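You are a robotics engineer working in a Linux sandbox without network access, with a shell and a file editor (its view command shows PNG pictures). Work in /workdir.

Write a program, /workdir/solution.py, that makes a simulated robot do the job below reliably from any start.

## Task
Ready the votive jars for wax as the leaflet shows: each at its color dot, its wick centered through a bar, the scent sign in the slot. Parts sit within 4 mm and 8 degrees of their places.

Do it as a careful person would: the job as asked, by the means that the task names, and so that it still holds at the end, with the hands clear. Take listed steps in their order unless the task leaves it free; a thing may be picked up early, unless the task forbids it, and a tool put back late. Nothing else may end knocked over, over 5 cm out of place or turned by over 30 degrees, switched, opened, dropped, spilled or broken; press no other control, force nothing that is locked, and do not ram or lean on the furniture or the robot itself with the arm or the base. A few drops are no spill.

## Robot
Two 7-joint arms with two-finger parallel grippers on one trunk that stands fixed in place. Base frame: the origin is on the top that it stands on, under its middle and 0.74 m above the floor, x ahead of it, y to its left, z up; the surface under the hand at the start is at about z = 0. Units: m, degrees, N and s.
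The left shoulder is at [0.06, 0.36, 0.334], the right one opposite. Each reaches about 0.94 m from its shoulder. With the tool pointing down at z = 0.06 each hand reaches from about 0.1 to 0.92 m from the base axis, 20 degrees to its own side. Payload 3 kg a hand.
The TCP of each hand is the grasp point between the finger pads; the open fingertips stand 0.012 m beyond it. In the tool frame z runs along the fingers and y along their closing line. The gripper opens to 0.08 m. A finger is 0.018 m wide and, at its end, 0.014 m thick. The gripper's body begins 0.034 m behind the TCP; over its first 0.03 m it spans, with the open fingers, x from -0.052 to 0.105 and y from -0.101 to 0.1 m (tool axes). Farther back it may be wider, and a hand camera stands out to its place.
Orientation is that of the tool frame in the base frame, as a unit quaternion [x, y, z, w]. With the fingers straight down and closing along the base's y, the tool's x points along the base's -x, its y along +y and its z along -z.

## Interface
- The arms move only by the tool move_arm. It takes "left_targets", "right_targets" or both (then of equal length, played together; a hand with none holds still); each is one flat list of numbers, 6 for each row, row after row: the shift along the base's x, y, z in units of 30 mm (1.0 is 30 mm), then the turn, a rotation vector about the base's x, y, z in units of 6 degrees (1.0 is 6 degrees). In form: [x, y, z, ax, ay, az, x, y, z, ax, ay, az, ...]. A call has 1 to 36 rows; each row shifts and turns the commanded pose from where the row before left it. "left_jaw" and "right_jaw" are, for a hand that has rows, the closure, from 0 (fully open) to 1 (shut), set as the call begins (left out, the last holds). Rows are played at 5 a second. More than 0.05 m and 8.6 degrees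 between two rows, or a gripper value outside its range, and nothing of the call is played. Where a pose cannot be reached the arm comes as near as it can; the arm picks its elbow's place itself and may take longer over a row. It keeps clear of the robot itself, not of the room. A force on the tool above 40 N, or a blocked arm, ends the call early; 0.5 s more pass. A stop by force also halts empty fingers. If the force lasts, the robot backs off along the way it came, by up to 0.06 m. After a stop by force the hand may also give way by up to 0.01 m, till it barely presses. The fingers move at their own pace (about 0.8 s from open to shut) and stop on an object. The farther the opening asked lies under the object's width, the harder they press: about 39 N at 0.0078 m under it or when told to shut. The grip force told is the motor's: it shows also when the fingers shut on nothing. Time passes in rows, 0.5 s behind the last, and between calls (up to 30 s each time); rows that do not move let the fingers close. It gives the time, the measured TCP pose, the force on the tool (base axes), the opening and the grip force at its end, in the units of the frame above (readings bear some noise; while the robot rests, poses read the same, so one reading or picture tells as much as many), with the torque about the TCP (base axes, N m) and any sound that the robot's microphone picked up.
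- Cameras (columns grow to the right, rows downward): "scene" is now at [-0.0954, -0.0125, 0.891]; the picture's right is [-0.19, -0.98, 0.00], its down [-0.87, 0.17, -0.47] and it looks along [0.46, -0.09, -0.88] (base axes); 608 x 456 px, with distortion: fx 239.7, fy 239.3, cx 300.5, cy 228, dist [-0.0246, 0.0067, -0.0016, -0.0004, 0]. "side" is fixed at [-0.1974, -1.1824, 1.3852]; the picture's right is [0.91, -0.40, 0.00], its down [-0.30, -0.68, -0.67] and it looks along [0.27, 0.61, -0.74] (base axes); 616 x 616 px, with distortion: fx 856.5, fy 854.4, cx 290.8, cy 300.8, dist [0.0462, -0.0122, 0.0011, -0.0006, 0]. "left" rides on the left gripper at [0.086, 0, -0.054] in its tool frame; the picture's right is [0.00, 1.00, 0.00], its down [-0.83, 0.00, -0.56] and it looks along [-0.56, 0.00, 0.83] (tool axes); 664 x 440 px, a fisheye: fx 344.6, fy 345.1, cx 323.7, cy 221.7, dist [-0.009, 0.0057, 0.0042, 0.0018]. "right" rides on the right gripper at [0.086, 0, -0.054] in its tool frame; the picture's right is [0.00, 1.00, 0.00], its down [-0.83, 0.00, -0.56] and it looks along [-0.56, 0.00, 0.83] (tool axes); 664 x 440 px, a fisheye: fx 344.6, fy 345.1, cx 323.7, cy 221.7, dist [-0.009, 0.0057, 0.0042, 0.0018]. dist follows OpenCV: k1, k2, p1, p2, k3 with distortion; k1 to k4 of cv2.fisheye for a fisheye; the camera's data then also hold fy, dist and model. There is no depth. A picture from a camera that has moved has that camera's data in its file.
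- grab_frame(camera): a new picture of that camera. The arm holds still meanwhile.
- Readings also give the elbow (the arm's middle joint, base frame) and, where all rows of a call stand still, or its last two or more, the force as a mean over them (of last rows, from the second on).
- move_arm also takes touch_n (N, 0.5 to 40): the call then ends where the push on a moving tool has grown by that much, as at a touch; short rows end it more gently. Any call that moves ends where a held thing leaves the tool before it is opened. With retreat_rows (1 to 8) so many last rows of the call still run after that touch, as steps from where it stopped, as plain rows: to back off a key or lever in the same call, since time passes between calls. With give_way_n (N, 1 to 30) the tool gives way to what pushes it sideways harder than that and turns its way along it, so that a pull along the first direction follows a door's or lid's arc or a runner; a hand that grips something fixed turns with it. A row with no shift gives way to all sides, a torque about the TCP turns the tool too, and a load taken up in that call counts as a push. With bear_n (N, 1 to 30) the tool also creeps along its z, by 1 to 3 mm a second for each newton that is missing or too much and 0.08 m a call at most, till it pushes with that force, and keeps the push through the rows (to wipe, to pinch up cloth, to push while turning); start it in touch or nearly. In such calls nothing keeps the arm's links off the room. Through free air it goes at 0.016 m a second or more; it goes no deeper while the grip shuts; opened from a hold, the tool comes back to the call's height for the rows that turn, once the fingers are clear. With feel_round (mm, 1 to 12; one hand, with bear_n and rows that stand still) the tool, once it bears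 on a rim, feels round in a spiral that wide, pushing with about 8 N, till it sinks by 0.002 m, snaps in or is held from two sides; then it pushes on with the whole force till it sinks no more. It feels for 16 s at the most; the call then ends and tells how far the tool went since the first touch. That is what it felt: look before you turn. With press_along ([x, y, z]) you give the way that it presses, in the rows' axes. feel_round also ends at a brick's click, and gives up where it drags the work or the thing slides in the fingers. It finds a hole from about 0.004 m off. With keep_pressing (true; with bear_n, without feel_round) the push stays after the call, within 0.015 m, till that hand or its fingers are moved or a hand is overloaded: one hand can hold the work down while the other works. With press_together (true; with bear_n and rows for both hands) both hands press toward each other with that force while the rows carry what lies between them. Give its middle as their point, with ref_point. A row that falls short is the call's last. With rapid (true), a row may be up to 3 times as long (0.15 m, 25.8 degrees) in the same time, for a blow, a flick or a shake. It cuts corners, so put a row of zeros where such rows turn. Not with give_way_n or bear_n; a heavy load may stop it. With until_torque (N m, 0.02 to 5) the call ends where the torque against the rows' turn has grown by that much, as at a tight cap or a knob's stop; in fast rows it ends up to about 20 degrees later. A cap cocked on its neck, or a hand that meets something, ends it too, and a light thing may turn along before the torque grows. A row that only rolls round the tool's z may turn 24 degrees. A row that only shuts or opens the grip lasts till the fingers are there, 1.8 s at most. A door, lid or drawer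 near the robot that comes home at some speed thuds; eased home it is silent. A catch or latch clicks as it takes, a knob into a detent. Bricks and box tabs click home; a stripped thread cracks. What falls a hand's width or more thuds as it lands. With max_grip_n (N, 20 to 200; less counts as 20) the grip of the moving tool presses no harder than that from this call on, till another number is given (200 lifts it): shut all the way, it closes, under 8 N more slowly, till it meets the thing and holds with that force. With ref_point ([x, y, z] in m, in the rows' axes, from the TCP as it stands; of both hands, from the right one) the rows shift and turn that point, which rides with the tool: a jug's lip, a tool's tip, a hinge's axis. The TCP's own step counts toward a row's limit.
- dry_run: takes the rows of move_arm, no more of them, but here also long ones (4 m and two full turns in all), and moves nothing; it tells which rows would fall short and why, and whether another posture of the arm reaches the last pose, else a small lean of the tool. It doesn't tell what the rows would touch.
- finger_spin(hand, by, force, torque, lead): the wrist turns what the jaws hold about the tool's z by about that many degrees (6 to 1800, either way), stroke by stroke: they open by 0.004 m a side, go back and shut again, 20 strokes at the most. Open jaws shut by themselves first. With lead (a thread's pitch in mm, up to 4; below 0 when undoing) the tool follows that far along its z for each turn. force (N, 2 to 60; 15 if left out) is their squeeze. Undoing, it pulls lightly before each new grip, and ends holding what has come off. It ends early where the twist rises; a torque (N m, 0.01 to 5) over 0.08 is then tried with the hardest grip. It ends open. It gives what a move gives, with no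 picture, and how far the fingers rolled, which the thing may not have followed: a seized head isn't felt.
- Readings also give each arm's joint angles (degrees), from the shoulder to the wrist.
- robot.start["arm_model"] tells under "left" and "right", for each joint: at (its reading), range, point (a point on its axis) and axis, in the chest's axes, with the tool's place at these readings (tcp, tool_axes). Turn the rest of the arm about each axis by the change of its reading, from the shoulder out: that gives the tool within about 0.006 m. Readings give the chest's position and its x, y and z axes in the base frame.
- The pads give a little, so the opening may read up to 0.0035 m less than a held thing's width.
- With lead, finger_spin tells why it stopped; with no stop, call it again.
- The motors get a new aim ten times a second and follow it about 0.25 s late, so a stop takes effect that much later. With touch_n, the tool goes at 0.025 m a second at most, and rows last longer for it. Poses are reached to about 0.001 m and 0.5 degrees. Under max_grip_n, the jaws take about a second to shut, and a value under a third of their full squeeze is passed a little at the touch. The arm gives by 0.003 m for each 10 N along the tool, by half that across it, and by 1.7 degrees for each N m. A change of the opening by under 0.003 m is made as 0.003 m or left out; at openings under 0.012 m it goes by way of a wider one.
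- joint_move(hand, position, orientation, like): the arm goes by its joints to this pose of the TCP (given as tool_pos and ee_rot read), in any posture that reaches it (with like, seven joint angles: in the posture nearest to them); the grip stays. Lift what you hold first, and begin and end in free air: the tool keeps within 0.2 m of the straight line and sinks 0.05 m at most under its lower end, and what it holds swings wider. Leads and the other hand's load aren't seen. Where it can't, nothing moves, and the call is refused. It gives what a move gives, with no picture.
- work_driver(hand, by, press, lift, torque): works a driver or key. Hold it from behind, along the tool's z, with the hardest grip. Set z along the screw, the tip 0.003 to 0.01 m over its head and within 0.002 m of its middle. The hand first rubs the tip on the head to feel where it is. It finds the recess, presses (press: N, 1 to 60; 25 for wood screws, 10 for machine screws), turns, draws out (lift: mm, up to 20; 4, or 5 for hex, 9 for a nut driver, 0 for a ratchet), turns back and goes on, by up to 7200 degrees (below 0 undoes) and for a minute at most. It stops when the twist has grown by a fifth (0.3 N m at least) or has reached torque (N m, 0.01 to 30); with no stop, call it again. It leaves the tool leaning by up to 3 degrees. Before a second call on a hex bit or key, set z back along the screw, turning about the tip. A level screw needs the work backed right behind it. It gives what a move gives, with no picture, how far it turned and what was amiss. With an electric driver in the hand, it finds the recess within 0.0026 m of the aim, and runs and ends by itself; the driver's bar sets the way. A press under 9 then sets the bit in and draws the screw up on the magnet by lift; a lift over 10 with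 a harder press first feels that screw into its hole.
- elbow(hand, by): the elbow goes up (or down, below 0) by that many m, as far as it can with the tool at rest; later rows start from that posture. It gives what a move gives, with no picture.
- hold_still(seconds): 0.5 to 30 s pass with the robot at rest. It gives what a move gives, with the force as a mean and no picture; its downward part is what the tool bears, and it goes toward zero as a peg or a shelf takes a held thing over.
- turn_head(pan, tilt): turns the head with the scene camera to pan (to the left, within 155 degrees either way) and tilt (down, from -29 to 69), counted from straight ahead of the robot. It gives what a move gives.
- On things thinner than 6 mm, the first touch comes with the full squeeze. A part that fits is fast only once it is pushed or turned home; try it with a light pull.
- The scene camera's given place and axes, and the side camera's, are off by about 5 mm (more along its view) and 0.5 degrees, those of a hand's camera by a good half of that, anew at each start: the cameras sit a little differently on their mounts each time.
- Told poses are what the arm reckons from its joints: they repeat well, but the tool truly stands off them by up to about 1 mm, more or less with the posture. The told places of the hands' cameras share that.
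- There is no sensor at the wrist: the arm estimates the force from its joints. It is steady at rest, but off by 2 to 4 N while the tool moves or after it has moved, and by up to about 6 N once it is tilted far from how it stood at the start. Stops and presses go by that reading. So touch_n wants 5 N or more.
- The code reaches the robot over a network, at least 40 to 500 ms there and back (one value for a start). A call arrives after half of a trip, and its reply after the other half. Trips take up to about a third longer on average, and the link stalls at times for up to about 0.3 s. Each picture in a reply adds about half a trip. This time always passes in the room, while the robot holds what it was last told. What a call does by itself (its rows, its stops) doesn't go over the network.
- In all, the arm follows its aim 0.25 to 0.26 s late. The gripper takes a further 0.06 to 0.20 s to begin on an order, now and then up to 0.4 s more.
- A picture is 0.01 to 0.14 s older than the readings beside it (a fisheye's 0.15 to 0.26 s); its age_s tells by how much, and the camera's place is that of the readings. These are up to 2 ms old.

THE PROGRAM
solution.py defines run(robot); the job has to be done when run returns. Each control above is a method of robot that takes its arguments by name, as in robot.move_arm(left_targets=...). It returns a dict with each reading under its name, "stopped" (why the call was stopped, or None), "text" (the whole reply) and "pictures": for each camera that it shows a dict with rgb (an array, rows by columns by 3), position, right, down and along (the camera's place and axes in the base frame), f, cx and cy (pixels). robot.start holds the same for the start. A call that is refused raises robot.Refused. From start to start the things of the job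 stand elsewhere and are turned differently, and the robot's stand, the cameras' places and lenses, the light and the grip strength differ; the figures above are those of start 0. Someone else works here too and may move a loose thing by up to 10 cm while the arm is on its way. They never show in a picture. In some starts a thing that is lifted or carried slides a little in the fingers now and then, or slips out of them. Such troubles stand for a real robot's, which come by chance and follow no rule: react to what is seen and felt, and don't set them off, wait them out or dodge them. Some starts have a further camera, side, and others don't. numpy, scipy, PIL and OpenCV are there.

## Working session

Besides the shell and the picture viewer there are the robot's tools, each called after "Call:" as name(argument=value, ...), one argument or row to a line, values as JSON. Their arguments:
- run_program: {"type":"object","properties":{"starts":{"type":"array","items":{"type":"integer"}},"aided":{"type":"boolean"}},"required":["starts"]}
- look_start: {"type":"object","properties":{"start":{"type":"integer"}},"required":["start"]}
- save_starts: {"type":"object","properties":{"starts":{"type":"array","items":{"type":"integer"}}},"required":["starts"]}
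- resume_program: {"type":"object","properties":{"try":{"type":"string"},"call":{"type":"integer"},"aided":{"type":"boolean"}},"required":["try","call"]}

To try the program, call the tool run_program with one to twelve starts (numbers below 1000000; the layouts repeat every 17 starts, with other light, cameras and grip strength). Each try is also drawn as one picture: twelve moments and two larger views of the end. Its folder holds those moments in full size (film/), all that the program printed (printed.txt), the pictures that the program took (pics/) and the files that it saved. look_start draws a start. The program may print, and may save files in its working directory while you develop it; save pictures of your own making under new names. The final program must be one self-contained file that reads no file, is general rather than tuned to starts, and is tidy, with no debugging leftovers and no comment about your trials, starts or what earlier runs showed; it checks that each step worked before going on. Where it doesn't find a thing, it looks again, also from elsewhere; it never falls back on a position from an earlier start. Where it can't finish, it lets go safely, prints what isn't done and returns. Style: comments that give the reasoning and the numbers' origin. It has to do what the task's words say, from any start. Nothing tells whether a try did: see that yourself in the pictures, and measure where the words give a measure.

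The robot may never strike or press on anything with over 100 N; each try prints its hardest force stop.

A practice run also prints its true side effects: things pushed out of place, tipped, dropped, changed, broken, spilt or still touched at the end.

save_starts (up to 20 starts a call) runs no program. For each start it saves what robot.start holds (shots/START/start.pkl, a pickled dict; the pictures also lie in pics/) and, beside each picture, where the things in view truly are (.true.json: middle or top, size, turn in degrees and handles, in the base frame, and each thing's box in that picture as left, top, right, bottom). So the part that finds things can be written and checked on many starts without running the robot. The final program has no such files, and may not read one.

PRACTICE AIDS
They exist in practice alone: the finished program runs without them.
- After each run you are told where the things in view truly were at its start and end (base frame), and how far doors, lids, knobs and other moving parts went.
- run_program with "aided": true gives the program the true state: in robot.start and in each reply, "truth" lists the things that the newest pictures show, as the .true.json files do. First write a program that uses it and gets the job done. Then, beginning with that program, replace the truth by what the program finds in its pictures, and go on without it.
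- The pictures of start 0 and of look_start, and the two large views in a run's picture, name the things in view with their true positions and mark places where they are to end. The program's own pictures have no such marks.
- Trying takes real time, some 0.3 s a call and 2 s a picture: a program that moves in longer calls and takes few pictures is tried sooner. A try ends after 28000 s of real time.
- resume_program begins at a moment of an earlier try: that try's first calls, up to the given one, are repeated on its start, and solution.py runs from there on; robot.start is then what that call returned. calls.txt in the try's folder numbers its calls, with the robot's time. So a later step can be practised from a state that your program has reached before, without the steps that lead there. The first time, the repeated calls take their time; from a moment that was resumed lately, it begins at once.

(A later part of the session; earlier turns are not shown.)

```bash
cd /workdir; cat src/10_geometry.py src/30_shapes.py
```

```text
import collections
import contextlib
import copy
import functools
import itertools
import math

import cv2
import numpy as np
from scipy.sparse.csgraph import dijkstra
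from scipy.spatial.transform import Rotation


# ----------------------------------------------------------------------------
# Poses and solids. A pose is a 4 x 4 matrix; lengths are in m, angles in degrees.
# ----------------------------------------------------------------------------

def pose_of(position=(0, 0, 0), axes=np.eye(3)):
    pose = np.eye(4)
    pose[:3, :3], pose[:3, 3] = axes, position
    return pose


def shift(x=0.0, y=0.0, z=0.0):
    return pose_of((x, y, z))


def turn(axis, degrees):
    return pose_of(axes=Rotation.from_euler(axis, degrees, degrees=True).as_matrix())


def nudge(step):
    """The pose for a shift (first three numbers) and a rotation vector in radians."""
    return pose_of(step[:3], cv2.Rodrigues(np.array(step[3:6], float))[0])


def inverse(pose):
    return np.linalg.inv(pose)


def apply(pose, points):
    """Points through one pose, or through each of a stack of poses."""
    points = np.asarray(points, float)
    if pose.ndim == 2:
        return points @ pose[:3, :3].T + pose[:3, 3]
    return points @ pose[:, :3, :3].transpose(0, 2, 1) + pose[:, None, :3, 3]


def norm(vectors):
    return np.sqrt(np.einsum("...i,...i", vectors, vectors))


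def unit(vectors):
    return vectors / (norm(vectors)[..., None] + 1e-12)


def wrap(degrees, period=360):
    return (degrees + period / 2) % period - period / 2


def heading(vector):
    return math.degrees(math.atan2(vector[1], vector[0]))


def angle_between(a, b):
    return math.degrees(math.acos(np.clip(unit(a) @ unit(b), -1, 1)))


def apart(a, b):
    """Distance and angle between two poses."""
    cosine = (np.trace(a[:3, :3].T @ b[:3, :3]) - 1) / 2
    return norm(a[:3, 3] - b[:3, 3]), math.degrees(math.acos(np.clip(cosine, -1, 1)))


def ring(count):
    """Unit vectors round the z axis."""
    angles = np.arange(count) * 2 * np.pi / count
    return np.stack([np.cos(angles), np.sin(angles), 0 * angles], 1)


class Solid:
    """A box, or with is_round a cylinder along z, grown all round by pad."""

    def __init__(self, pose, half, is_round=False, pad=0.0, samples=None):
        self.pose, self.half = pose, np.array(half, float)
        self.is_round, self.pad = is_round, pad
        self.radius = norm(self.half[1:] if is_round else self.half) + pad
        self.samples = self._edge_samples() if samples is None else samples

    def _edge_samples(self):
        # Convex bodies first meet with an edge or a corner, so edge points stand
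        # for the whole. Walls and table need none: the hand's own edges meet them.
        if self.half.max() > 0.5:
            return np.zeros((0, 3))
        ticks = [np.linspace(-h, h, 1 + math.ceil(2 * h / 0.008)) for h in self.half]
        if self.is_round:
            rim = ring(max(1, round(2 * np.pi * self.half[0] / 0.008))) * self.half
            return np.vstack([rim + (0, 0, z) for z in (-self.half[2], self.half[2])]
                             + [[(0, 0, z) for z in ticks[2]]])
        grid = np.stack(np.meshgrid(*ticks), -1).reshape(-1, 3)
        return grid[(np.abs(grid) >= self.half - 1e-9).sum(1) >= 2]

    def at(self, pose, pad=0.0):
        return Solid(pose @ self.pose, self.half, self.is_round, self.pad + pad, self.samples)

    def local_distance(self, points):
        x, y, z = np.moveaxis(points, -1, 0)
        if self.is_round:
            overs = [np.sqrt(x * x + y * y) - self.half[0], np.abs(z) - self.half[2]]
        else:
            overs = [np.abs(along) - half for along, half in zip((x, y, z), self.half)]
        outside = np.sqrt(sum(np.maximum(over, 0) ** 2 for over in overs))
        return outside + np.minimum(functools.reduce(np.maximum, overs), 0) - self.pad

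    def distance(self, points):
        """Signed distance of points from the surface."""
        return self.local_distance((points - self.pose[:3, 3]) @ self.pose[:3, :3])

    def blocks(self, eye, points):
        """Whether the solid lies on the line from the eye to each point."""
        start = (eye - self.pose[:3, 3]) @ self.pose[:3, :3]
        rays = (points - eye) @ self.pose[:3, :3] + 1e-12
        half = np.maximum(self.half + self.pad, 0)
        crossings = np.stack([(-half - start) / rays, (half - start) / rays])
        enter, leave = crossings.min(0).max(1), crossings.max(0).min(1)
        if self.is_round:
            square = (rays[:, :2] ** 2).sum(1)
            nearest = -rays[:, :2] @ start[:2] / square
            chord = nearest ** 2 - (start[:2] @ start[:2] - half[0] ** 2) / square
            root = np.sqrt(np.maximum(chord, 0))
            enter, leave = np.maximum(enter, nearest - root), np.minimum(leave, nearest + root)
        return np.maximum(enter, 0) < np.minimum(leave, 1)


def box(xs, ys, zs, pad=0.0):
    low, high = np.sort([xs, ys, zs], axis=1).T
    return Solid(shift(*(low + high) / 2), (high - low) / 2, pad=pad)


def cylinder(radius, zs, pad=0.0):
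    return Solid(shift(z=sum(zs) / 2), (radius, radius, abs(zs[1] - zs[0]) / 2), True, pad)


def capsule(start, end, radius):
    start, end = np.array(start, float), np.array(end, float)
    along = unit(end - start)
    across = unit(np.cross(along, np.eye(3)[np.argmin(np.abs(along))]))
    axes = np.stack([across, np.cross(along, across), along], 1)
    return Solid(pose_of((start + end) / 2, axes), (0, 0, norm(end - start) / 2), True, radius)


def placed(solids, pose, pad=0.0):
    return [solid.at(pose, pad) for solid in solids]


def hidden_from(eye, points, solids):
    result = np.zeros(len(points), bool)
    centres = np.reshape([solid.pose[:3, 3] for solid in solids], (-1, 3)) - eye
    aside = norm(centres) ** 2 - (unit(points - eye) @ centres.T).max(0, initial=0) ** 2
    for solid, square in zip(solids, aside):
        if square < (solid.radius + abs(solid.pad)) ** 2:
            result |= solid.blocks(eye, points)
    return result


def clearance(poses, carried, obstacles, enough):
    """For each pose, the gap (told up to enough) between carried solids and obstacles."""
    gaps = np.full(len(poses), enough)
    extent = max(norm(solid.pose[:3, 3]) + solid.radius for solid in carried) + enough
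    obstacles = [each for each in obstacles if (each.distance(poses[:, :3, 3]) < extent).any()]
    for solid in carried:
        frames = poses @ solid.pose
        for obstacle in obstacles:
            near = np.flatnonzero(obstacle.distance(frames[:, :3, 3]) - solid.radius < gaps)
            near = near[gaps[near] > -0.01]
            if not len(near):
                continue
            relative = inverse(obstacle.pose) @ frames[near]
            gap = obstacle.local_distance(apply(relative, solid.samples)).min(1) - solid.pad
            if len(obstacle.samples):
                theirs = (obstacle.samples - relative[:, None, :3, 3]) @ relative[:, :3, :3]
                gap = np.minimum(gap, solid.local_distance(theirs).min(1) - obstacle.pad)
            gaps[near] = np.minimum(gaps[near], gap)
    return gaps


# ----------------------------------------------------------------------------
# The things' shapes, measured from close pictures. Each has its origin under its middle.
# ----------------------------------------------------------------------------

COLOURS = ("amber", "green", "blue")
TRAY_TOP, RECESS_FLOOR, RECESS_SPACING = 0.022, 0.010, 0.100
DOT_X, SLOT_X, SLOT_FLOOR = -0.0413, 0.0583, 0.010     # from the recesses, away from the robot
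JAR_RADIUS, JAR_HEIGHT, JAR_FLOOR = 0.027, 0.062, 0.008
WICK_HEIGHT, WICK_RADIUS, TAB_RADIUS = 0.090, 0.0016, 0.010
BAR_LENGTH, BAR_WIDTH, BAR_HEIGHT, BAR_NOTCH = 0.084, 0.018, 0.014, 0.004
SIGN_LENGTH, SIGN_THICKNESS, SIGN_HEIGHT, SIGN_IN_BLOCK = 0.080, 0.005, 0.060, 0.008
UP = np.array([0.0, 0.0, 1.0])

# An outline is a stack of edge points, each with these six rows. An edge shows where just
# one of its two faces looks at the camera. The thing's colour is expected at INSET inside it.
POINT, TANGENT, FACE, OTHER_FACE, OUTWARD, INSET = range(6)


def rectangle(xs, ys):
    return np.array([(xs[i], ys[j], 0) for i, j in ((0, 0), (1, 0), (1, 1), (0, 1))], float)


def border(corners, spacing):
    """Points along a counterclockwise polygon, with its direction and outward normal."""
    for start, end in zip(corners, np.roll(corners, -1, 0)):
        count, along = math.ceil(norm(end - start) / spacing), unit(end - start)
        for share in (np.arange(count) + 0.5) / count:
            yield start + share * (end - start), along, np.cross(along, UP)


def prism(corners, zs, spacing, inset):
    edges = [(point + z * UP, along, side, cap, side + cap, inset * UP)
             for point, along, side in border(corners, spacing)
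             for z, cap in zip(zs, (-UP, UP))]
    sides = np.cross(unit(np.roll(corners, -1, 0) - corners), UP)
    count = int((zs[1] - zs[0]) / spacing)
    edges += [(corner + (zs[0] + (zs[1] - zs[0]) * (i + 0.5) / count) * UP, UP, before, after,
               before + after, inset * UP)
              for corner, before, after in zip(corners, np.roll(sides, 1, 0), sides)
              for i in range(count)]
    return np.array(edges)


def mark(corners, z, spacing, inset):
    """The border of a hole or a print in a face that looks up."""
    return np.array([(point + z * UP, along, UP, 0 * UP, -side, inset * UP)
                     for point, along, side in border(corners, spacing)])


def moved(outline, pose):
    result = outline.copy()
    result[:, :INSET] = outline[:, :INSET] @ pose[:3, :3].T
    result[:, POINT] += pose[:3, 3]
    return result


# A way of lying on the table: the pose, the turn after which it looks the same (0: any),
# how many regrips it is from the usual way, and a point that then shows the thing's colour.
Rest = collections.namedtuple("Rest", "pose period steps spot", defaults=[0, None])
# A way of holding: the tool's pose in the thing's frame, the width held, and a cost.
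Grip = collections.namedtuple("Grip", "pose width cost")
PAD = np.array([(x, 0, z) for x in np.linspace(-0.008, 0.008, 17)
                for z in np.linspace(-0.005, 0.011, 17)])


class Shape:
    """What room a kind of thing takes, what it looks like, and how it lies and is held.

    It is sought at patches of spot_colour that are at most spot_size across. Turned about
    its z by any multiple of symmetry (degrees), it is the same thing.
    """

    def __init__(self, name, colour, solids, outline, rests=(), spot_size=0.0, symmetry=360,
                 spot_colour=None):
        self.name, self.colour, self.solids = name, colour, solids
        self.outline = np.concatenate(outline)
        self.middle = solids[0].pose[:3, 3]
        self.rests = [rest._replace(spot=apply(rest.pose, rest.spot or self.middle))
                      for rest in rests]
        self.spot_size, self.spot_colour = spot_size, spot_colour or colour
        self.is_round = symmetry < 90
        self.spins = np.array([turn("z", angle) for angle in range(0, 360, symmetry)])
        self.grips = []

    def add_grips(self, frame, width, cost, backs, step=15):
        """Grips that close along the frame's y, coming from all round it.

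        The TCP stays back from the frame's origin by one of backs. A grip costs the more, the
        less the pads cover, the more it leans from the upright, and the less the camera sees.
        """
        grips = []
        for angle, back in itertools.product(range(step - 180, 181, step), backs):
            pose = frame @ turn("y", angle) @ pose_of(axes=TOOL_DOWN) @ shift(z=-back)
            pad = apply(pose, PAD)
            cover = np.mean(np.min([solid.distance(pad) for solid in self.solids], 0) < 0)
            if cover and clearance(pose[None], HAND_BODY, self.solids, 0.01)[0] > 0.004:
                shown = share_in_view(apply(inverse(pose), self.outline[::4, POINT]), width)
                grips.append((pose, cover, cost + (min(abs(angle), 90) / 60) ** 2
                              + 3 * max(0, 0.5 - shown)))
        most = max(cover for _, cover, _ in grips)
        self.grips += [Grip(pose, width, price + 0.6 * (1 - cover / most))
                       for pose, cover, price in grips if cover > 0.22 * most]

    def nearest(self, pose, reference):
        """Of the poses that are the same thing, the one turned least from the reference."""
        relative = pose[:3, :3].T @ reference[:3, :3]
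        angle = heading((relative[0, 0] + relative[1, 1], relative[1, 0] - relative[0, 1]))
        step = 360 / len(self.spins)
        return pose @ turn("z", angle if self.is_round else step * round(angle / step))

    def error(self, pose, goal):
        """Distance of the middle and angle between two poses of it."""
        return (norm(apply(pose, self.middle) - apply(goal, self.middle)),
                apart(pose, self.nearest(goal, pose))[1])

    def rest_of(self, pose):
        return min(self.rests, key=lambda rest: rest.steps * 1e-3 + (
            abs(pose[2, 2] - rest.pose[2, 2]) if self.is_round else
            norm(np.abs(pose[2, :2]) - np.abs(rest.pose[2, :2])) + abs(pose[2, 2] - rest.pose[2, 2])))


def jar_shape(colour):
    # The glass looks grey toward its outline, so its colour is sought well inside.
    # Its rim is a lighter ring, whose two borders are edges without a change of colour.
    outline = [prism(ring(36) * JAR_RADIUS, (0, JAR_HEIGHT), 0.008, 0.008),
               mark(ring(36) * JAR_RADIUS, JAR_HEIGHT, 1, 0),
               mark(ring(36) * 0.024, JAR_HEIGHT, 1, 0)]
    rests = [Rest(np.eye(4), 0), Rest(shift(z=JAR_RADIUS) @ turn("y", 90), 360, 1),
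             Rest(shift(z=JAR_HEIGHT) @ turn("y", 180), 0, 2)]
    jar = Shape(f"{colour} jar", colour, [cylinder(JAR_RADIUS, (0, JAR_HEIGHT))], outline,
                rests, 0.075, 15)
    jar.add_grips(shift(z=JAR_HEIGHT - 0.012), 2 * JAR_RADIUS, 0, [0])
    jar.add_grips(shift(z=0.012), 2 * JAR_RADIUS, 0.5, [0])
    return jar


def wick_shape():
    # The stem's foot is hidden in a collar on the tab.
    stem = prism(ring(10) * WICK_RADIUS, (0.008, WICK_HEIGHT), 0.005, WICK_RADIUS)
    outline = [stem[stem[:, POINT, 2] > 0.009], prism(ring(20) * TAB_RADIUS, (0, 0.001), 1, 0.003)]
    # Lying, it rests on its tab's rim and its tip.
    lean = math.degrees(math.asin((TAB_RADIUS - WICK_RADIUS) / WICK_HEIGHT))
    rests = [Rest(np.eye(4), 0, 0, (0, 0, 0)),
             Rest(shift(z=TAB_RADIUS) @ turn("y", 90 + lean), 360, 1)]
    solids = [cylinder(WICK_RADIUS, (0, WICK_HEIGHT)), cylinder(TAB_RADIUS, (0, 0.001))]
    wick = Shape("wick", "pale", solids, outline, rests, 0.03, 15)
    wick.add_grips(shift(z=WICK_HEIGHT - 0.009), 2 * WICK_RADIUS, 0, [0])
    # A lying wick is 3 to 8 mm off the table, so only the fingers' very ends get round it.
    for z, cost in ((0.048, 1), (0.024, 1.5), (0.068, 1.5)):
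        wick.add_grips(shift(z=z), 2 * WICK_RADIUS, cost, np.arange(0.009, 0.016, 0.0015), step=10)
    return wick


def bar_shape():
    half, foot, notch = BAR_LENGTH / 2, 0.030, 0.0275
    profile = np.array([(-half, 0), (-foot, 0), (-notch, BAR_NOTCH), (notch, BAR_NOTCH),
                        (foot, 0), (half, 0), (half, BAR_HEIGHT), (-half, BAR_HEIGHT)])
    body = prism(np.pad(profile, ((0, 0), (0, 1))), (-BAR_WIDTH / 2, BAR_WIDTH / 2), 0.0045, 0.004)
    # The hole is 5 mm wide on top, and sunk to 12 mm underneath.
    outline = [moved(body, turn("x", 90)), mark(ring(12) * 0.0025, BAR_HEIGHT, 1, 0.002),
               moved(mark(ring(16) * 0.006, -BAR_NOTCH, 1, 0.002), turn("x", 180))]
    rests = [Rest(np.eye(4), 180), Rest(shift(z=half) @ turn("y", 90), 360, 1),
             Rest(shift(z=BAR_WIDTH / 2) @ turn("x", 90), 360, 2),
             Rest(shift(z=BAR_HEIGHT) @ turn("x", 180), 180, 2)]
    ys = (-BAR_WIDTH / 2, BAR_WIDTH / 2)
    solids = [box((-half, half), ys, (BAR_NOTCH, BAR_HEIGHT))]
    solids += [box((side * foot, side * half), ys, (0, BAR_NOTCH)) for side in (-1, 1)]
    bar = Shape("bar", "tan", solids, outline, rests, 0.045, 180)
    for x in (0, -0.014, 0.014, -0.026, 0.026, -0.036, 0.036):
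        # Held by its top 4 mm only, it has little to spare if it slides.
        for cost, backs in ((0, [0.004, 0.0095]), (0.9, [0.0125])):
            bar.add_grips(shift(x, 0, 0.009), BAR_WIDTH, cost + 15 * abs(x), backs)
    for x, side in itertools.product((-0.034, 0.034), (-90, 90)):
        bar.add_grips(shift(x, 0, BAR_HEIGHT / 2) @ turn("x", side), BAR_HEIGHT, 1, [0.003, 0.008])
    return bar


def plain_box(name, colour, size, spacing, inset, spot_size, other_rests=()):
    xs, ys, zs = (-size[0] / 2, size[0] / 2), (-size[1] / 2, size[1] / 2), (0, size[2])
    return Shape(name, colour, [box(xs, ys, zs)], [prism(rectangle(xs, ys), zs, spacing, inset)],
                 [Rest(np.eye(4), 180), *other_rests], spot_size, 180)


def sign_shape():
    """Both faces bear the print."""
    fallen = [Rest(shift(z=SIGN_LENGTH / 2) @ turn("y", 90), 360, 1),
              Rest(shift(z=SIGN_THICKNESS / 2) @ turn("x", -90), 180, 2),
              Rest(shift(z=SIGN_HEIGHT) @ turn("y", 180), 180, 2)]
    sign = plain_box("sign", "dark", (SIGN_LENGTH, SIGN_THICKNESS, SIGN_HEIGHT), 0.004, 0.002, 0.08,
                     fallen)
    # The hand's camera has it edge-on. Only its short edges then tell where it is, so these
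    # get more points, and a grip costs more if it doesn't show one of the lower two.
    short = sign.outline[np.abs(sign.outline[:, TANGENT, 1]) > 0.9]
    sign.outline = np.concatenate([sign.outline] + [moved(short, shift(y=y)) for y in (-4e-4, 4e-4)])
    for x in (0, -0.022, 0.022, -0.031, 0.031):
        sign.add_grips(shift(x, 0, SIGN_HEIGHT), SIGN_THICKNESS, 10 * abs(x), [-0.003, 0.001, 0.004])
    for index, grip in enumerate(sign.grips):
        foot = (math.copysign(SIGN_LENGTH / 2, grip.pose[0, 0]), 0, 0)
        beyond = (grip.pose @ CAMERA_MOUNT)[0, 3] / foot[0] > 1.4
        if not (beyond and share_in_view(apply(inverse(grip.pose), [foot]), grip.width)):
            sign.grips[index] = grip._replace(cost=grip.cost + 1.2)
    # Lying flat, it is taken across its long edges with the fingers' very ends.
    for x, side in itertools.product((0.018, 0.03), (-90, 90)):
        sign.add_grips(shift(x, 0, SIGN_HEIGHT / 2) @ turn("x", side), SIGN_HEIGHT, 1.5,
                       np.arange(0.0105, 0.015, 0.001), step=10)
    return sign


def tray_shape():
    xs, ys = (-0.0522, 0.0747), (-0.150, 0.150)
    body = prism(rectangle(xs, ys), (0, TRAY_TOP), 0.008, 0.004)
    # The foot's edge lies in the tray's own shadow; only the top's edges are sharp.
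    outline = [body[body[:, OTHER_FACE, 2] > 0.5],
               mark(rectangle((SLOT_X - 0.00315, SLOT_X + 0.00315), (-0.041, 0.041)),
                    TRAY_TOP, 0.005, 0.003)]
    outline += [mark(ring(16) * 0.007 + (DOT_X, i * RECESS_SPACING, 0), TRAY_TOP, 1, 0.002)
                for i in (-1, 0, 1)]
    lugs = box((-0.011, 0.011), (-0.169, 0.169), (0, 0.005))
    return Shape("tray", "cream", [box(xs, ys, (0, TRAY_TOP)), lugs], outline,
                 [Rest(np.eye(4), 360, 0, (DOT_X, 0, TRAY_TOP))], 0.02, spot_colour="dot")


def leaflet_shape():
    """A board that leans back at 60 degrees from its origin, on a foot and a prop."""
    lean, xs, ys = turn("y", -60.2), (0, 0.305), (-0.21, 0.21)
    board = prism(rectangle(xs, ys), (-0.004, 0), 0.015, 0.004)
    solids = [box(xs, ys, (-0.05, 0)).at(lean), box((0.002, 0.195), ys, (0, 0.006)),
              box((0.1, 0.195), ys, (0, 0.17))]
    return Shape("leaflet", "cream", solids, [moved(board[board[:, OTHER_FACE, 2] > 0.5], lean)])


JARS = {colour: jar_shape(colour) for colour in COLOURS}
JAR_WALL = [box((0.024, JAR_RADIUS), (-0.008, 0.008), (0, JAR_HEIGHT)).at(turn("z", angle))
            for angle in range(0, 360, 30)]
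WICK, BAR, SIGN = wick_shape(), bar_shape(), sign_shape()
TRAY, LEAFLET = tray_shape(), leaflet_shape()
BLOCK = plain_box("sign block", "tan", (0.094, 0.032, 0.026), 0.005, 0.004, 0.06)
WAX_BOX = plain_box("wax box", "tan", (0.16, 0.10, 0.14), 0.012, 0.006, 0.2)
TIN = Shape("oil tin", "olive", [cylinder(0.035, (0, 0.11))],
            [prism(ring(24) * 0.035, (0, 0.11), 0.01, 0.016)], [Rest(np.eye(4), 0)], 0.1)
```

```bash
cd /workdir; cat src/70_handling.py
```

```text
# ----------------------------------------------------------------------------
# Taking a thing and putting it down
# ----------------------------------------------------------------------------

FINGER_ROOM = 0.009     # the least by which open fingers are wider than the thing
# Where a thing is tried, in mm from its place along its own x and y, till it goes in.
TRIES = ((0, 0), (0, 0), (0, 1), (0, -1), (2.5, 0), (-2.5, 0))
TOUCH = 9               # N: well over the 2 to 4 N by which the force of a moving arm is off

# A move of a thing to a goal: the arm, its tool's pose where it takes the thing, the width held.
Plan = collections.namedtuple("Plan", "cost thing goal arm pick width")


def free_height(shape, pose, obstacles):
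    """How far above a pose a thing is 0.01 m clear of all that it stands in or beside."""
    heights = np.arange(0.01, 0.13, 0.002)
    gaps = clearance(np.array([shift(z=height) @ pose for height in heights]), shape.solids,
                     obstacles, 0.012)
    return heights[gaps < 0.0095].max(initial=0.008) + 0.002


def widest_opening(pose, width, obstacles):
    """Fingers that open wider forgive more, as far as there is room."""
    poses = np.array([pose @ shift(z=-HOVER * share) for share in (0, 0.3, 0.6, 1)])
    tightest = clearance(poses, fingers(width + FINGER_ROOM), obstacles, 0.004).min()
    for room in (0.022, 0.015):
        if clearance(poses, fingers(width + room), obstacles, 0.004).min() > tightest - 0.0005:
            return width + room
    return width + FINGER_ROOM


def grip_costs(arm, shape, pose, obstacles, wanted=True):
    """For each wanted grip on a thing at a pose: the least cost, and the tool's pose for it."""
    poses = pose @ shape.spins @ np.array([grip.pose for grip in shape.grips])[:, None]
    widths = np.array([grip.width for grip in shape.grips])
    costs = np.full(poses.shape[:2], np.inf)
    rise = free_height(shape, pose, obstacles)
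    for width in np.unique(widths):
        index = (widths == width) & wanted
        costs[index] = arm.grade(poses[index].reshape(-1, 4, 4), width + FINGER_ROOM, obstacles,
                                 rise).reshape(-1, len(shape.spins))
    # Other things being equal, the camera stays toward the shoulder, with the wrist unwound.
    outward = unit((pose[:3, 3] - arm.model.shoulder) * (1, 1, 0))
    costs += 0.1 * (1 + poses[:, :, :3, 0] @ outward)
    return costs.min(1), poses[np.arange(len(poses)), costs.argmin(1)]


def between_pads(held, grip):
    """A thing's pose in the tool frame once the pads have squared and centred it."""
    pitch = heading((held[:3, :3] @ grip[:3, :3])[[2, 0], 2])
    return shift(*apply(held, grip[:3, 3]) * (1, 0, 1)) @ turn("y", pitch) @ inverse(grip)


def way_down(rise):
    """A thing's poses, from its place, on the way down from just above the entry."""
    # The joints' friction sets the tool aside by up to 1 mm, alike all the way down.
    # So each short stretch measures it, and the next one makes up for it.
    return [shift(z=height) for height in (rise - 0.004, rise - 0.007, -0.002, -0.007)]


def way_into_slot(end, depth):
    """The sign's poses on its way into a slot that has no chamfer and 1 mm to spare at each end.

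    The corner under the fingers goes in first, well inside the slot. It then goes along to
    the slot's end, and from there the other corner is sure to fit.
    """
    corner = shift(end * SIGN_LENGTH / 2)
    steps = ((-0.002, depth + 0.006, 5), (-0.002, depth + 0.003, 5), (-0.002, depth - 0.005, 5),
             (0.0015, depth - 0.005, 5), (0.0015, depth - 0.008, 0), (0, -0.007, 0))
    return [shift(end * along, 0, height) @ corner @ turn("y", end * lean) @ inverse(corner)
            for along, height, lean in steps]


class Handler:
    def __init__(self, bench):
        self.bench = bench
        self.failed_picks = []

    def plans(self, things, goals, crowd=()):
        """The ways to move one of these things of a kind to one of the goals, best first.

        The crowd are further solids that may stand round when the thing is taken.
        """
        bench, shape, plans = self.bench, things[0].shape, []
        own_costs = np.array([grip.cost for grip in shape.grips])
        for arm in bench.arms:
            picks = {thing: grip_costs(arm, shape, thing.pose,
                                       [*bench.obstacles(arm, [thing], parked=True), *crowd])
                     for thing in things}
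            wanted = np.any([np.isfinite(costs) for costs, _ in picks.values()], 0)
            obstacles = bench.obstacles(arm, things, parked=True)
            # Changing arms takes time, since the other one has to make way.
            extra = own_costs + (0 if bench.other(arm).is_parked else 0.4)
            for goal in goals if wanted.any() else []:
                placing, _ = grip_costs(arm, shape, goal, obstacles, wanted)
                for thing, (picking, poses) in picks.items():
                    costs = extra + picking + placing + self.mistrust(poses)
                    plans += [Plan(costs[i], thing, goal, arm, poses[i], shape.grips[i].width)
                              for i in np.argsort(costs)[:2] if np.isfinite(costs[i])]
        return sorted(plans, key=lambda plan: plan.cost)

    def mistrust(self, poses):
        """What has just gone wrong is tried again only when there is little else."""
        return sum(1.5 * (norm((poses - pick)[:, :3, 3]) < 0.02) * ((poses * pick)[:, :3, :3].sum((1, 2)) > 2.8)
                   for pick in self.failed_picks)

    def can_take(self, thing):
        return any(np.isfinite(grip_costs(arm, thing.shape, thing.pose, self.bench.obstacles(
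            arm, [thing], parked=True))[0]).any() for arm in self.bench.arms)

    def table_goals(self, thing, rests, avoid=()):
        """Poses of a thing at the roomiest places on the table, near ones preferred."""
        bench, goals = self.bench, []
        grid = np.array([(x, y, 0.02) for x in np.arange(0.14, 0.6, 0.02)
                         for y in np.arange(min(bench.known_ys), max(bench.known_ys), 0.02)])
        solids = bench.surroundings([thing])[1:] + [
            solid for arm in bench.arms for solid in arm.model.pedestal]
        room = np.min([solid.distance(grid) for solid in solids], 0)
        merit = np.minimum(room, 0.13) - 0.1 * norm(grid - thing.middle)
        merit[(room < 0.065) | (norm(grid - thing.middle) < 0.04)] = -np.inf
        for other in avoid:
            merit[norm(grid - other.middle) < 0.2] = -np.inf
        for _ in range(6):
            if np.isinf(merit.max()):
                break
            spot = grid[merit.argmax()]
            merit[norm(grid - spot) < 0.09] = -np.inf
            goals += [shift(*spot[:2]) @ turn("z", yaw) @ shift(*-apply(rest.pose, thing.shape.middle)[:2])
                      @ rest.pose for rest in rests for yaw in range(0, rest.period or 1, 45)]
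        return goals

    def move(self, plans):
        """Carries out the first of the plans for which the arm has a way."""
        for plan in plans[:8]:
            note('plan', plan.thing.shape.name, round(plan.cost, 2), plan.arm.hand, states_of(plan.pick)[0], '->', plan.goal[:3, 3])
            self.failed_picks.append(plan.pick)
            try:
                taken = self.take(plan)
            except NoWay as e:
                note('noway', e)
                continue
            if taken:
                self.put(plan.arm, plan.goal)
                self.failed_picks.pop()
            return
        raise Trouble("no arm has a way to take the next part")

    def take(self, plan):
        """Takes the thing up. Returns False if it was not as the plan has it."""
        bench, arm, thing = self.bench, plan.arm, plan.thing
        shape, planned = thing.shape, thing.pose
        grip = inverse(planned) @ plan.pick
        bench.other(arm).park()
        obstacles = bench.obstacles(arm, [thing])
        rise = free_height(shape, planned, obstacles)
        arm.travel(plan.pick @ shift(z=-HOVER), widest_opening(plan.pick, plan.width, obstacles))
        if not arm.reaches(np.array([plan.pick, shift(z=rise) @ plan.pick])):
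            raise NoWay(f"the {arm.hand} arm would fall short of the {shape.name}")
        for back in (HOVER, 0):
            view = arm.look()
            others = [other for other in bench.on_table() if back and other is not thing]
            seen = [bench.check([thing], [view], strict=back > 0), bench.check(others, [view])]
            distance, angle = shape.error(thing.pose, planned)
            if not all(seen) or distance > 0.006 or angle > 8:
                return False
            pick = shape.nearest(thing.pose, planned) @ grip
            if apart(arm.pose, pick @ shift(z=-back))[0] > 0.002:
                arm.slide(pick @ shift(z=-back))
            if back:
                arm.way_out = arm.pose
                if arm.slide(pick, 0.006, touch_n=TOUCH) and apart(arm.pose, pick)[0] > 0.005:
                    bench.lose(thing)
                    raise Trouble(f"the fingers met something on their way to the {shape.name}")
        # Bar and sign may be held far off their middles; glass and wax get the lightest grip.
        arm.set_fingers(0, max_grip_n=200 if shape in (BAR, SIGN) else 20)
        arm.load, arm.width, arm.source = thing, plan.width, thing.pose
        for each in bench.things:
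            each.is_vouched = False
        arm.grip = between_pads(inverse(arm.pose) @ shape.nearest(thing.pose, planned), grip)
        note('held', arm.grip @ grip, arm.opening)
        if not arm.holds():
            raise Trouble(f"the fingers shut to {1000 * arm.opening:.0f} mm on the {shape.name}")
        arm.way_out = None
        arm.slide(shift(z=rise) @ arm.pose, 0.006)
        self.see_load(arm)
        return True

    def see_load(self, arm):
        """Looks how the thing sits in the fingers; returns the view and how far it has slid."""
        thing, view = arm.load, arm.look()
        if not arm.holds():
            raise Trouble(f"the {thing.shape.name} slipped out of the fingers")
        expected = arm.pose @ arm.grip
        fit = fit_held(thing.shape, expected, arm.pose, view, self.bench.solids([thing]))
        thing.pose = thing.shape.nearest(fit.pose, expected)
        note('load', thing, fit, 'SLID' if thing.shape.error(thing.pose, expected)[0] > .002 else '', inverse(arm.pose) @ thing.pose @ inverse(arm.grip), round(arm.opening, 4))
        arm.grip = inverse(arm.pose) @ thing.pose
        return view, thing.shape.error(thing.pose, expected)

    def bring_over(self, arm, goal):
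        """Carries the load to just above the goal; returns the goal as turned, and the height."""
        shape = arm.load.shape
        obstacles = self.bench.obstacles(arm)
        rise = free_height(shape, goal, obstacles)
        poses = goal @ shape.spins @ inverse(arm.grip)
        costs = arm.grade(poses, arm.width + FINGER_ROOM, obstacles, rise, planning=False)
        costs += [apart(pose, arm.pose)[1] / 300 for pose in poses]
        for index in np.argsort(costs)[:min(4, np.isfinite(costs).sum())]:
            with contextlib.suppress(NoWay):
                arm.travel(shift(z=rise) @ poses[index])
                return goal @ shape.spins[index], rise
        raise NoWay(f"the {shape.name} can't be brought to its place as it is held")

    def lower(self, arm, aim, rise):
        """Lowers the load till it touches; returns by how much it stays above its aim."""
        to_tool = inverse(arm.grip)
        arm.way_out = shift(z=rise) @ aim @ to_tool
        poses = np.array(way_down(rise)) @ aim @ to_tool
        if arm.load.shape is SIGN and self.bench.is_over_tray(aim[:3, 3]):
            leaning = aim @ way_into_slot(np.sign(to_tool[0, 3]) or 1, TRAY_TOP - SLOT_FLOOR) @ to_tool
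            if arm.judge(leaning[:-1], HAND_BODY, self.bench.obstacles(arm))[1].min() > 0:
                poses = leaning
        for pose in poses:
            stopped = arm.slide(pose, 0.002, touch_n=TOUCH)
            note('down', np.round((arm.pose @ arm.grip - aim)[:3, 3] * 1000, 1), stopped and stopped[:50], arm.reading('wrist_force'))
            if stopped:
                break
        return (arm.pose @ arm.grip - aim)[2, 3]

    def put(self, arm, goal):
        bench, thing = self.bench, arm.load
        for offset in TRIES:
            for _ in range(4):
                aim, rise = self.bring_over(arm, goal)
                view, (distance, angle) = self.see_load(arm)
                if distance < 0.003 and angle < 3:
                    break
            if bench.is_over_tray(aim[:3, 3]):
                aim = bench.tray_shift(view) @ aim
            short = self.lower(arm, aim @ shift(*0.001 * np.array(offset)), rise)
            # After a touch the hand gives way by up to 4 mm; a rim stops it 10 mm or more short.
            if short < 0.006 or not arm.holds():
                break
            arm.come_out()
        else:
            raise Trouble(f"the {thing.shape.name} stops {1000 * short:.0f} mm above its place")
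        if short > 0.001 and arm.holds():
            arm.slide(shift(z=-short) @ arm.pose, 0.002)
        self.let_go(arm)
        thing.pose, view = aim, arm.look()
        bench.check([thing], [view], strict=True)
        bench.check([other for other in bench.parts() if other is not thing
                     and norm(other.middle - thing.middle) < 0.04], [view])

    def let_go(self, arm):
        thing, obstacles = arm.load, self.bench.obstacles(arm)
        thing.pose, arm.load = arm.pose @ arm.grip, None
        arm.set_fingers(widest_opening(arm.pose, arm.width, obstacles))
        arm.way_out = arm.pose @ shift(z=-HOVER)
        arm.come_out()

    def empty_hand(self, arm):
        """Puts a load on a free place, else where it came from, else down where it is."""
        thing = arm.load
        if arm.holds():
            arm.come_out()
            rests = sorted(thing.shape.rests, key=lambda rest: rest.steps)
            for goal in [goal for rest in rests for goal in self.table_goals(thing, [rest])] + [arm.source]:
                with contextlib.suppress(NoWay):
                    return self.put(arm, goal)
            arm.slide(shift(z=-arm.pose[2, 3]) @ arm.pose, 0.004, touch_n=TOUCH)
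        self.let_go(arm)
        # It is sought below where it left the fingers.
        thing.pose = shift(z=-thing.pose[2, 3]) @ thing.pose
        return self.bench.lose(thing)
```

```bash
cd /workdir; cat src/80_job.py; cat dev/spy.py dev/e7.py
```

```text
# ----------------------------------------------------------------------------
# The job
# ----------------------------------------------------------------------------

MOST_STEPS, MOST_TROUBLES = 40, 10      # ten steps and a last look do it when all goes well
RIGHTING = 4                            # a cost; an easy move costs under 1, a tight one about 3

STAGES = {**dict.fromkeys(JARS.values(), 0), WICK: 1, BAR: 2, SIGN: 3}     # the leaflet's order

Seat = collections.namedtuple("Seat", "name shape pose stage")


def seats_on(tray, views):
    """The leaflet's steps: jars at their dots, a wick in each, a bar over each, the sign."""
    ys = RECESS_SPACING * np.array([1, 0, -1])
    dots = apply(tray, [(DOT_X, y, TRAY_TOP) for y in ys])
    votes = {colour: sum(view.inside(view.project(dots)) * sample(view.maps[colour], view.project(dots))
                         for view in views) for colour in COLOURS}
    colours = max(itertools.permutations(COLOURS),
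                  key=lambda order: sum(votes[colour][i] for i, colour in enumerate(order)))
    seats = []
    for colour, y in zip(colours, ys):
        jar = tray @ shift(0, y, RECESS_FLOOR)
        seats += [Seat(f"{colour} jar at its dot", JARS[colour], jar, 0),
                  Seat(f"wick in the {colour} jar", WICK, jar @ shift(z=JAR_FLOOR), 1),
                  Seat(f"bar on the {colour} jar", BAR, jar @ shift(z=JAR_HEIGHT - BAR_NOTCH), 2)]
    slot = tray @ shift(SLOT_X, 0, SLOT_FLOOR) @ turn("z", -90)
    return sorted(seats + [Seat("sign in the slot", SIGN, slot, 3)], key=lambda seat: seat.stage)


class Job:
    def __init__(self, robot):
        self.bench = Bench(robot)
        self.handler = Handler(self.bench)
        self.seats, self.foreseen_things = [], []

    def occupant(self, seat):
        for thing in self.bench.all(seat.shape):
            distance, angle = seat.shape.error(thing.pose, seat.pose)
            if distance < 0.003 and angle < 6:
                return thing
        return None

    def open_seats(self):
        return [seat for seat in self.seats if not self.occupant(seat)]

    def loose(self, shape):
        seated = [self.occupant(seat) for seat in self.seats]
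        return [thing for thing in self.bench.all(shape) if thing not in seated]

    def goals(self, shape):
        """The open seats for a shape or, while none is open, all of them."""
        return ([seat.pose for seat in self.open_seats() if seat.shape is shape]
                or [seat.pose for seat in self.seats if seat.shape is shape])

    def ways_to_seat(self, things, crowd=()):
        """What has fallen over is better stood up first, to be taken anew with a surer grip."""
        shape = things[0].shape
        return sorted((plan._replace(cost=plan.cost + RIGHTING * shape.rest_of(plan.thing.pose).steps)
                       for plan in self.handler.plans(things, self.goals(shape), crowd)),
                      key=lambda plan: plan.cost)

    def ways_to_rest(self, thing, steps, avoid=()):
        """Moves to a free place on the table, to lie so many regrips from the usual way."""
        rests = [rest for rest in thing.shape.rests if rest.steps == steps]
        return self.handler.plans([thing], self.handler.table_goals(thing, rests, avoid))

    def later_cost(self, shape, pose):
        """What it will cost to seat a thing from a pose, if it is the last of its stage."""
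        stage = STAGES[shape]
        gone = [seat.shape for seat in self.seats if seat.stage <= stage]
        things = [thing for thing in self.bench.things if thing.shape not in gone]
        things += [Thing(seat.shape, seat.pose) for seat in self.seats if seat.stage < stage]
        crowd = [solid for seat in self.seats if seat.stage == stage
                 for solid in placed(seat.shape.solids, seat.pose)]
        with self.bench.imagining(things):
            plans = self.ways_to_seat([Thing(shape, pose)], crowd)
        return plans[0].cost if plans else np.inf

    def onward_cost(self, thing, pose):
        """What it will cost to go on with a thing that has been set aside to a pose."""
        shape, steps = thing.shape, thing.shape.rest_of(pose).steps
        with self.bench.imagining([each for each in self.bench.things if each is not thing]):
            plans = self.ways_to_rest(Thing(shape, pose), steps - 1) if steps else []
            return plans[0].cost + steps if plans else self.later_cost(shape, pose)

    def ways_aside(self, thing, avoid=()):
        """Moves to a free place on the table that bring a thing nearer to its seat."""
        for steps in range(thing.shape.rest_of(thing.pose).steps + 1):
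            plans, onward = self.ways_to_rest(thing, steps, avoid), {}
            for plan in plans:
                # Planning onward is slow, so it ends once there are a few good places.
                if id(plan.goal) not in onward and np.isfinite([*onward.values()]).sum() < 4:
                    onward[id(plan.goal)] = self.onward_cost(thing, plan.goal)
            plans = [plan._replace(cost=plan.cost + onward[id(plan.goal)]) for plan in plans
                     if np.isfinite(onward.get(id(plan.goal), np.inf))]
            if plans:
                return sorted(plans, key=lambda plan: plan.cost)
        return []

    def over(self, shape, pose):
        """The parts that a shape would meet on its way straight up from a pose."""
        poses = np.array([shift(z=height) @ pose for height in np.arange(0, 0.1, 0.008)])
        return [thing for thing in self.bench.parts()
                if clearance(poses, shape.solids, thing.solids(), 0.01).min() < 0.002]

    def in_the_way(self, seat):
        """The parts that are in or over a seat, apart from those that it rests on."""
        below = [self.occupant(other) for other in self.seats if other.stage < seat.stage]
        return [thing for thing in self.over(seat.shape, seat.pose) if thing not in below]

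    def burden(self, thing):
        """The parts that are in or on a thing, and would come up with it."""
        return [other for other in self.over(thing.shape, thing.pose)
                if STAGES[other.shape] > STAGES[thing.shape]
                and other.middle[2] > thing.middle[2] - 0.005]

    def hemming(self, thing):
        """As few parts as have to go before a hand can get at a thing; None if that won't do."""
        def is_free(gone):
            with self.bench.imagining([each for each in self.bench.things if each not in gone]):
                return self.handler.can_take(thing)

        gone = [] if is_free([]) else [other for other in self.bench.parts() if other is not thing]
        if not is_free(gone):
            return None
        # What lies lowest in a stack is the most work to move, so it is the first to be spared.
        for other in sorted(gone, key=lambda other: (STAGES[other.shape],
                                                     -norm(other.middle - thing.middle))):
            fewer = [each for each in gone if each is not other]
            gone = fewer if is_free(fewer) else gone
        return gone + [each for other in gone + [thing] for each in self.burden(other)
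                       if each is not thing]

    def ways_to_free(self, thing):
        """Moves that set a thing aside, or else the topmost of the parts that hem it in."""
        hemming = self.hemming(thing)
        if hemming == []:
            return self.ways_aside(thing)
        tries = (self.ways_aside(other, [thing]) for other in hemming or [] if not self.burden(other))
        return next(filter(None, tries), [])

    def ways_ahead(self, stage):
        """What the hand could hardly get at beside the filled tray is moved while it can."""
        for shape in dict.fromkeys(seat.shape for seat in self.open_seats()):
            for thing in self.loose(shape):
                if thing in self.foreseen_things:
                    continue
                cost, is_due = self.later_cost(shape, thing.pose), STAGES[shape] == stage
                if cost > 3: note('later', thing.shape.name, thing.middle, round(cost, 2))
                if np.isinf(cost):
                    plans = (is_due and self.ways_to_fill([thing])) or self.ways_to_free(thing)
                else:
                    plans = [plan for plan in self.ways_aside(thing) if plan.cost < cost
                             ] if cost > 4.5 and not is_due else []
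                if plans:
                    return plans
                self.foreseen_things.append(thing)
        return []

    def ways_to_fill(self, things):
        """Moves of one of these things of a kind to a seat that nothing else is in the way of."""
        blockers = {id(seat.pose): self.in_the_way(seat) for seat in self.open_seats()
                    if seat.shape is things[0].shape}
        return [plan for plan in self.ways_to_seat(things)
                if set(blockers[id(plan.goal)]) <= {plan.thing} and not self.burden(plan.thing)]

    def next_plans(self):
        """The moves that may come next, best first."""
        stage = self.open_seats()[0].stage
        plans = self.ways_ahead(stage)
        if plans:
            return plans
        seats = [seat for seat in self.open_seats() if seat.stage == stage]
        kinds = [self.loose(shape) for shape in dict.fromkeys(seat.shape for seat in seats)]
        plans = [plan for things in kinds if things for plan in self.ways_to_fill(things)]
        if plans and min(plan.cost for plan in plans) > RIGHTING:
            plans += [plan for thing in itertools.chain(*kinds)
                      if thing.shape.rest_of(thing.pose).steps for plan in self.ways_aside(thing)]
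        # The topmost of what is in the way goes first.
        hindering = sorted((thing for seat in seats for thing in self.in_the_way(seat)),
                           key=lambda thing: -thing.middle[2])
        for thing in itertools.chain(hindering, *kinds):
            plans = plans or self.ways_to_free(thing)
        return sorted(plans, key=lambda plan: plan.cost)

    def inspect(self):
        """Looks at the finished tray from several sides; tells whether all is still in place."""
        bench = self.bench
        views = bench.views_of(self.occupant(self.seats[-1]), 3)
        return bool(views) and bench.check(bench.parts(), views, strict=True) and not self.open_seats()

    def empty_hands(self):
        for arm in self.bench.arms:
            if arm.load:
                self.handler.empty_hand(arm)

    def step(self):
        """Does the next thing that is needed; tells whether the job is done."""
        bench = self.bench
        self.empty_hands()
        if bench.lost or bench.missing() and not any(
                self.loose(seat.shape) for seat in self.open_seats()[:1]):
            bench.find_lost()
        if not self.open_seats():
            return self.inspect()
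        self.handler.move(self.next_plans())
        return False

    def work(self):
        self.seats = seats_on(*self.bench.survey())
        if self.bench.missing():
            self.bench.find_lost()
        troubles = 0
        for _ in range(MOST_STEPS):
            try:
                if self.step():
                    return
            except Trouble as trouble:
                note('TROUBLE', trouble)
                troubles += 1
                if troubles > MOST_TROUBLES:
                    raise
        raise Trouble("too many moves were needed")

    def stand_clear(self):
        """Empties the hands and takes them away from the work."""
        self.empty_hands()
        for arm in sorted(self.bench.arms, key=lambda arm: arm.is_parked):
            arm.rise_clear()
            arm.park()


import pickle, time
class Spy:
    def __init__(s, robot): s.r=robot; s.start=robot.start; s.log=[]; s.last=robot.start; s.truth=[]; s.tag=''; s.calls=0; s.held=None; s.Refused=robot.Refused
    def watch(s,h):
        arm=JOB.bench.arms[HANDS.index(h)]
        if not arm.load: s.held=None; return
        key=KEYS.get(arm.load.shape.name,arm.load.shape.name.split()[0]); T=[t for t in s.truth if key in t['name']]
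        if not T: note('TRUE load not in view'); return
        t=min(T,key=lambda t:norm(arm.pose[:3,3]-t['centre'])); q=apply(inverse(arm.pose),np.array(t['centre']))
        if s.held is not None and norm(q-s.held)>0.0018: note('TRUE slide',key,np.round(arm.pose[:3,:3]@(q-s.held)*1000,1),'tilt',t['tilt'],'at',np.array(t['centre']))
        s.held=q
    def __getattr__(s, name):
        f=getattr(s.r,name)
        def g(**kw):
            r=f(**kw); s.calls+=1
            if name=='grab_frame':
                s.truth=r.get('truth') or []
                s.log.append((s.tag,kw['camera'],r['pictures'][kw['camera']],dict({k:v for k,v in s.last.items() if k not in('pictures','text')},truth=s.truth)))
                s.watch(kw['camera'])
            elif name!='dry_run': s.last=r
            return r
        return g
KEYS={'wick':'tabbed','bar':'wick bar','sign':'scent sign','oil tin':'tin','wax box':'soy','sign block':'block'}
def true_err(truth,shape,pose):
    key=KEYS.get(shape.name,shape.name.split()[0]); T=[t for t in truth if key in t['name']]
    if not T: return '(no truth)'
    c=apply(pose,(0.0965,0,.133) if shape is LEAFLET else (0,0,0.007) if shape is BAR else shape.middle); t=min(T,key=lambda t:norm(c-t['centre']))
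    return f"err{np.round((c-t['centre'])*1000,1)}"+('' if shape.is_round else f" y{wrap(heading(pose[:3,0])-t['yaw'],90):.1f}")+f" t{angle_between(pose[:3,2],UP):.0f}/{t['tilt']}"
SPY=None; NOTES=[]
def fmt(x):
    if isinstance(x,Thing): return x.shape.name+' '+true_err(SPY.truth,x.shape,x.pose)
    if isinstance(x,Fit): return f's{x.sharp:.2f}c{x.colour:.2f}n{x.points}'
    if isinstance(x,np.ndarray) and x.shape==(4,4): return str(np.round(np.r_[x[:3,3]*1000,Rotation.from_matrix(x[:3,:3]).as_rotvec(degrees=True)],1))
    if isinstance(x,np.ndarray): return str(np.round(x,4))
    return str(x)
def note(*a):
    NOTES.append(f"[{SPY.calls} p{len(SPY.log)-1} {SPY.last['clock']:.0f}s cpu{time.process_time():.0f}] "+' '.join(fmt(x) for x in a).replace('  ',' ').replace('  ',' '))
    SPY.tag=str(a[0])
def run(robot):
    global SPY,JOB
    np.set_printoptions(suppress=True,linewidth=200)
    SPY=Spy(robot); JOB=job=Job(SPY)
    try:
        try: job.work()
        except Trouble as e: note('TROUBLE final',e)
        note('END',[s.name for s in job.open_seats()])
        job.stand_clear()
    finally:
        open('notes.txt','w').write('\n'.join(NOTES)+'\n')
        pickle.dump(SPY.log,open('log.pkl','wb'))
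```

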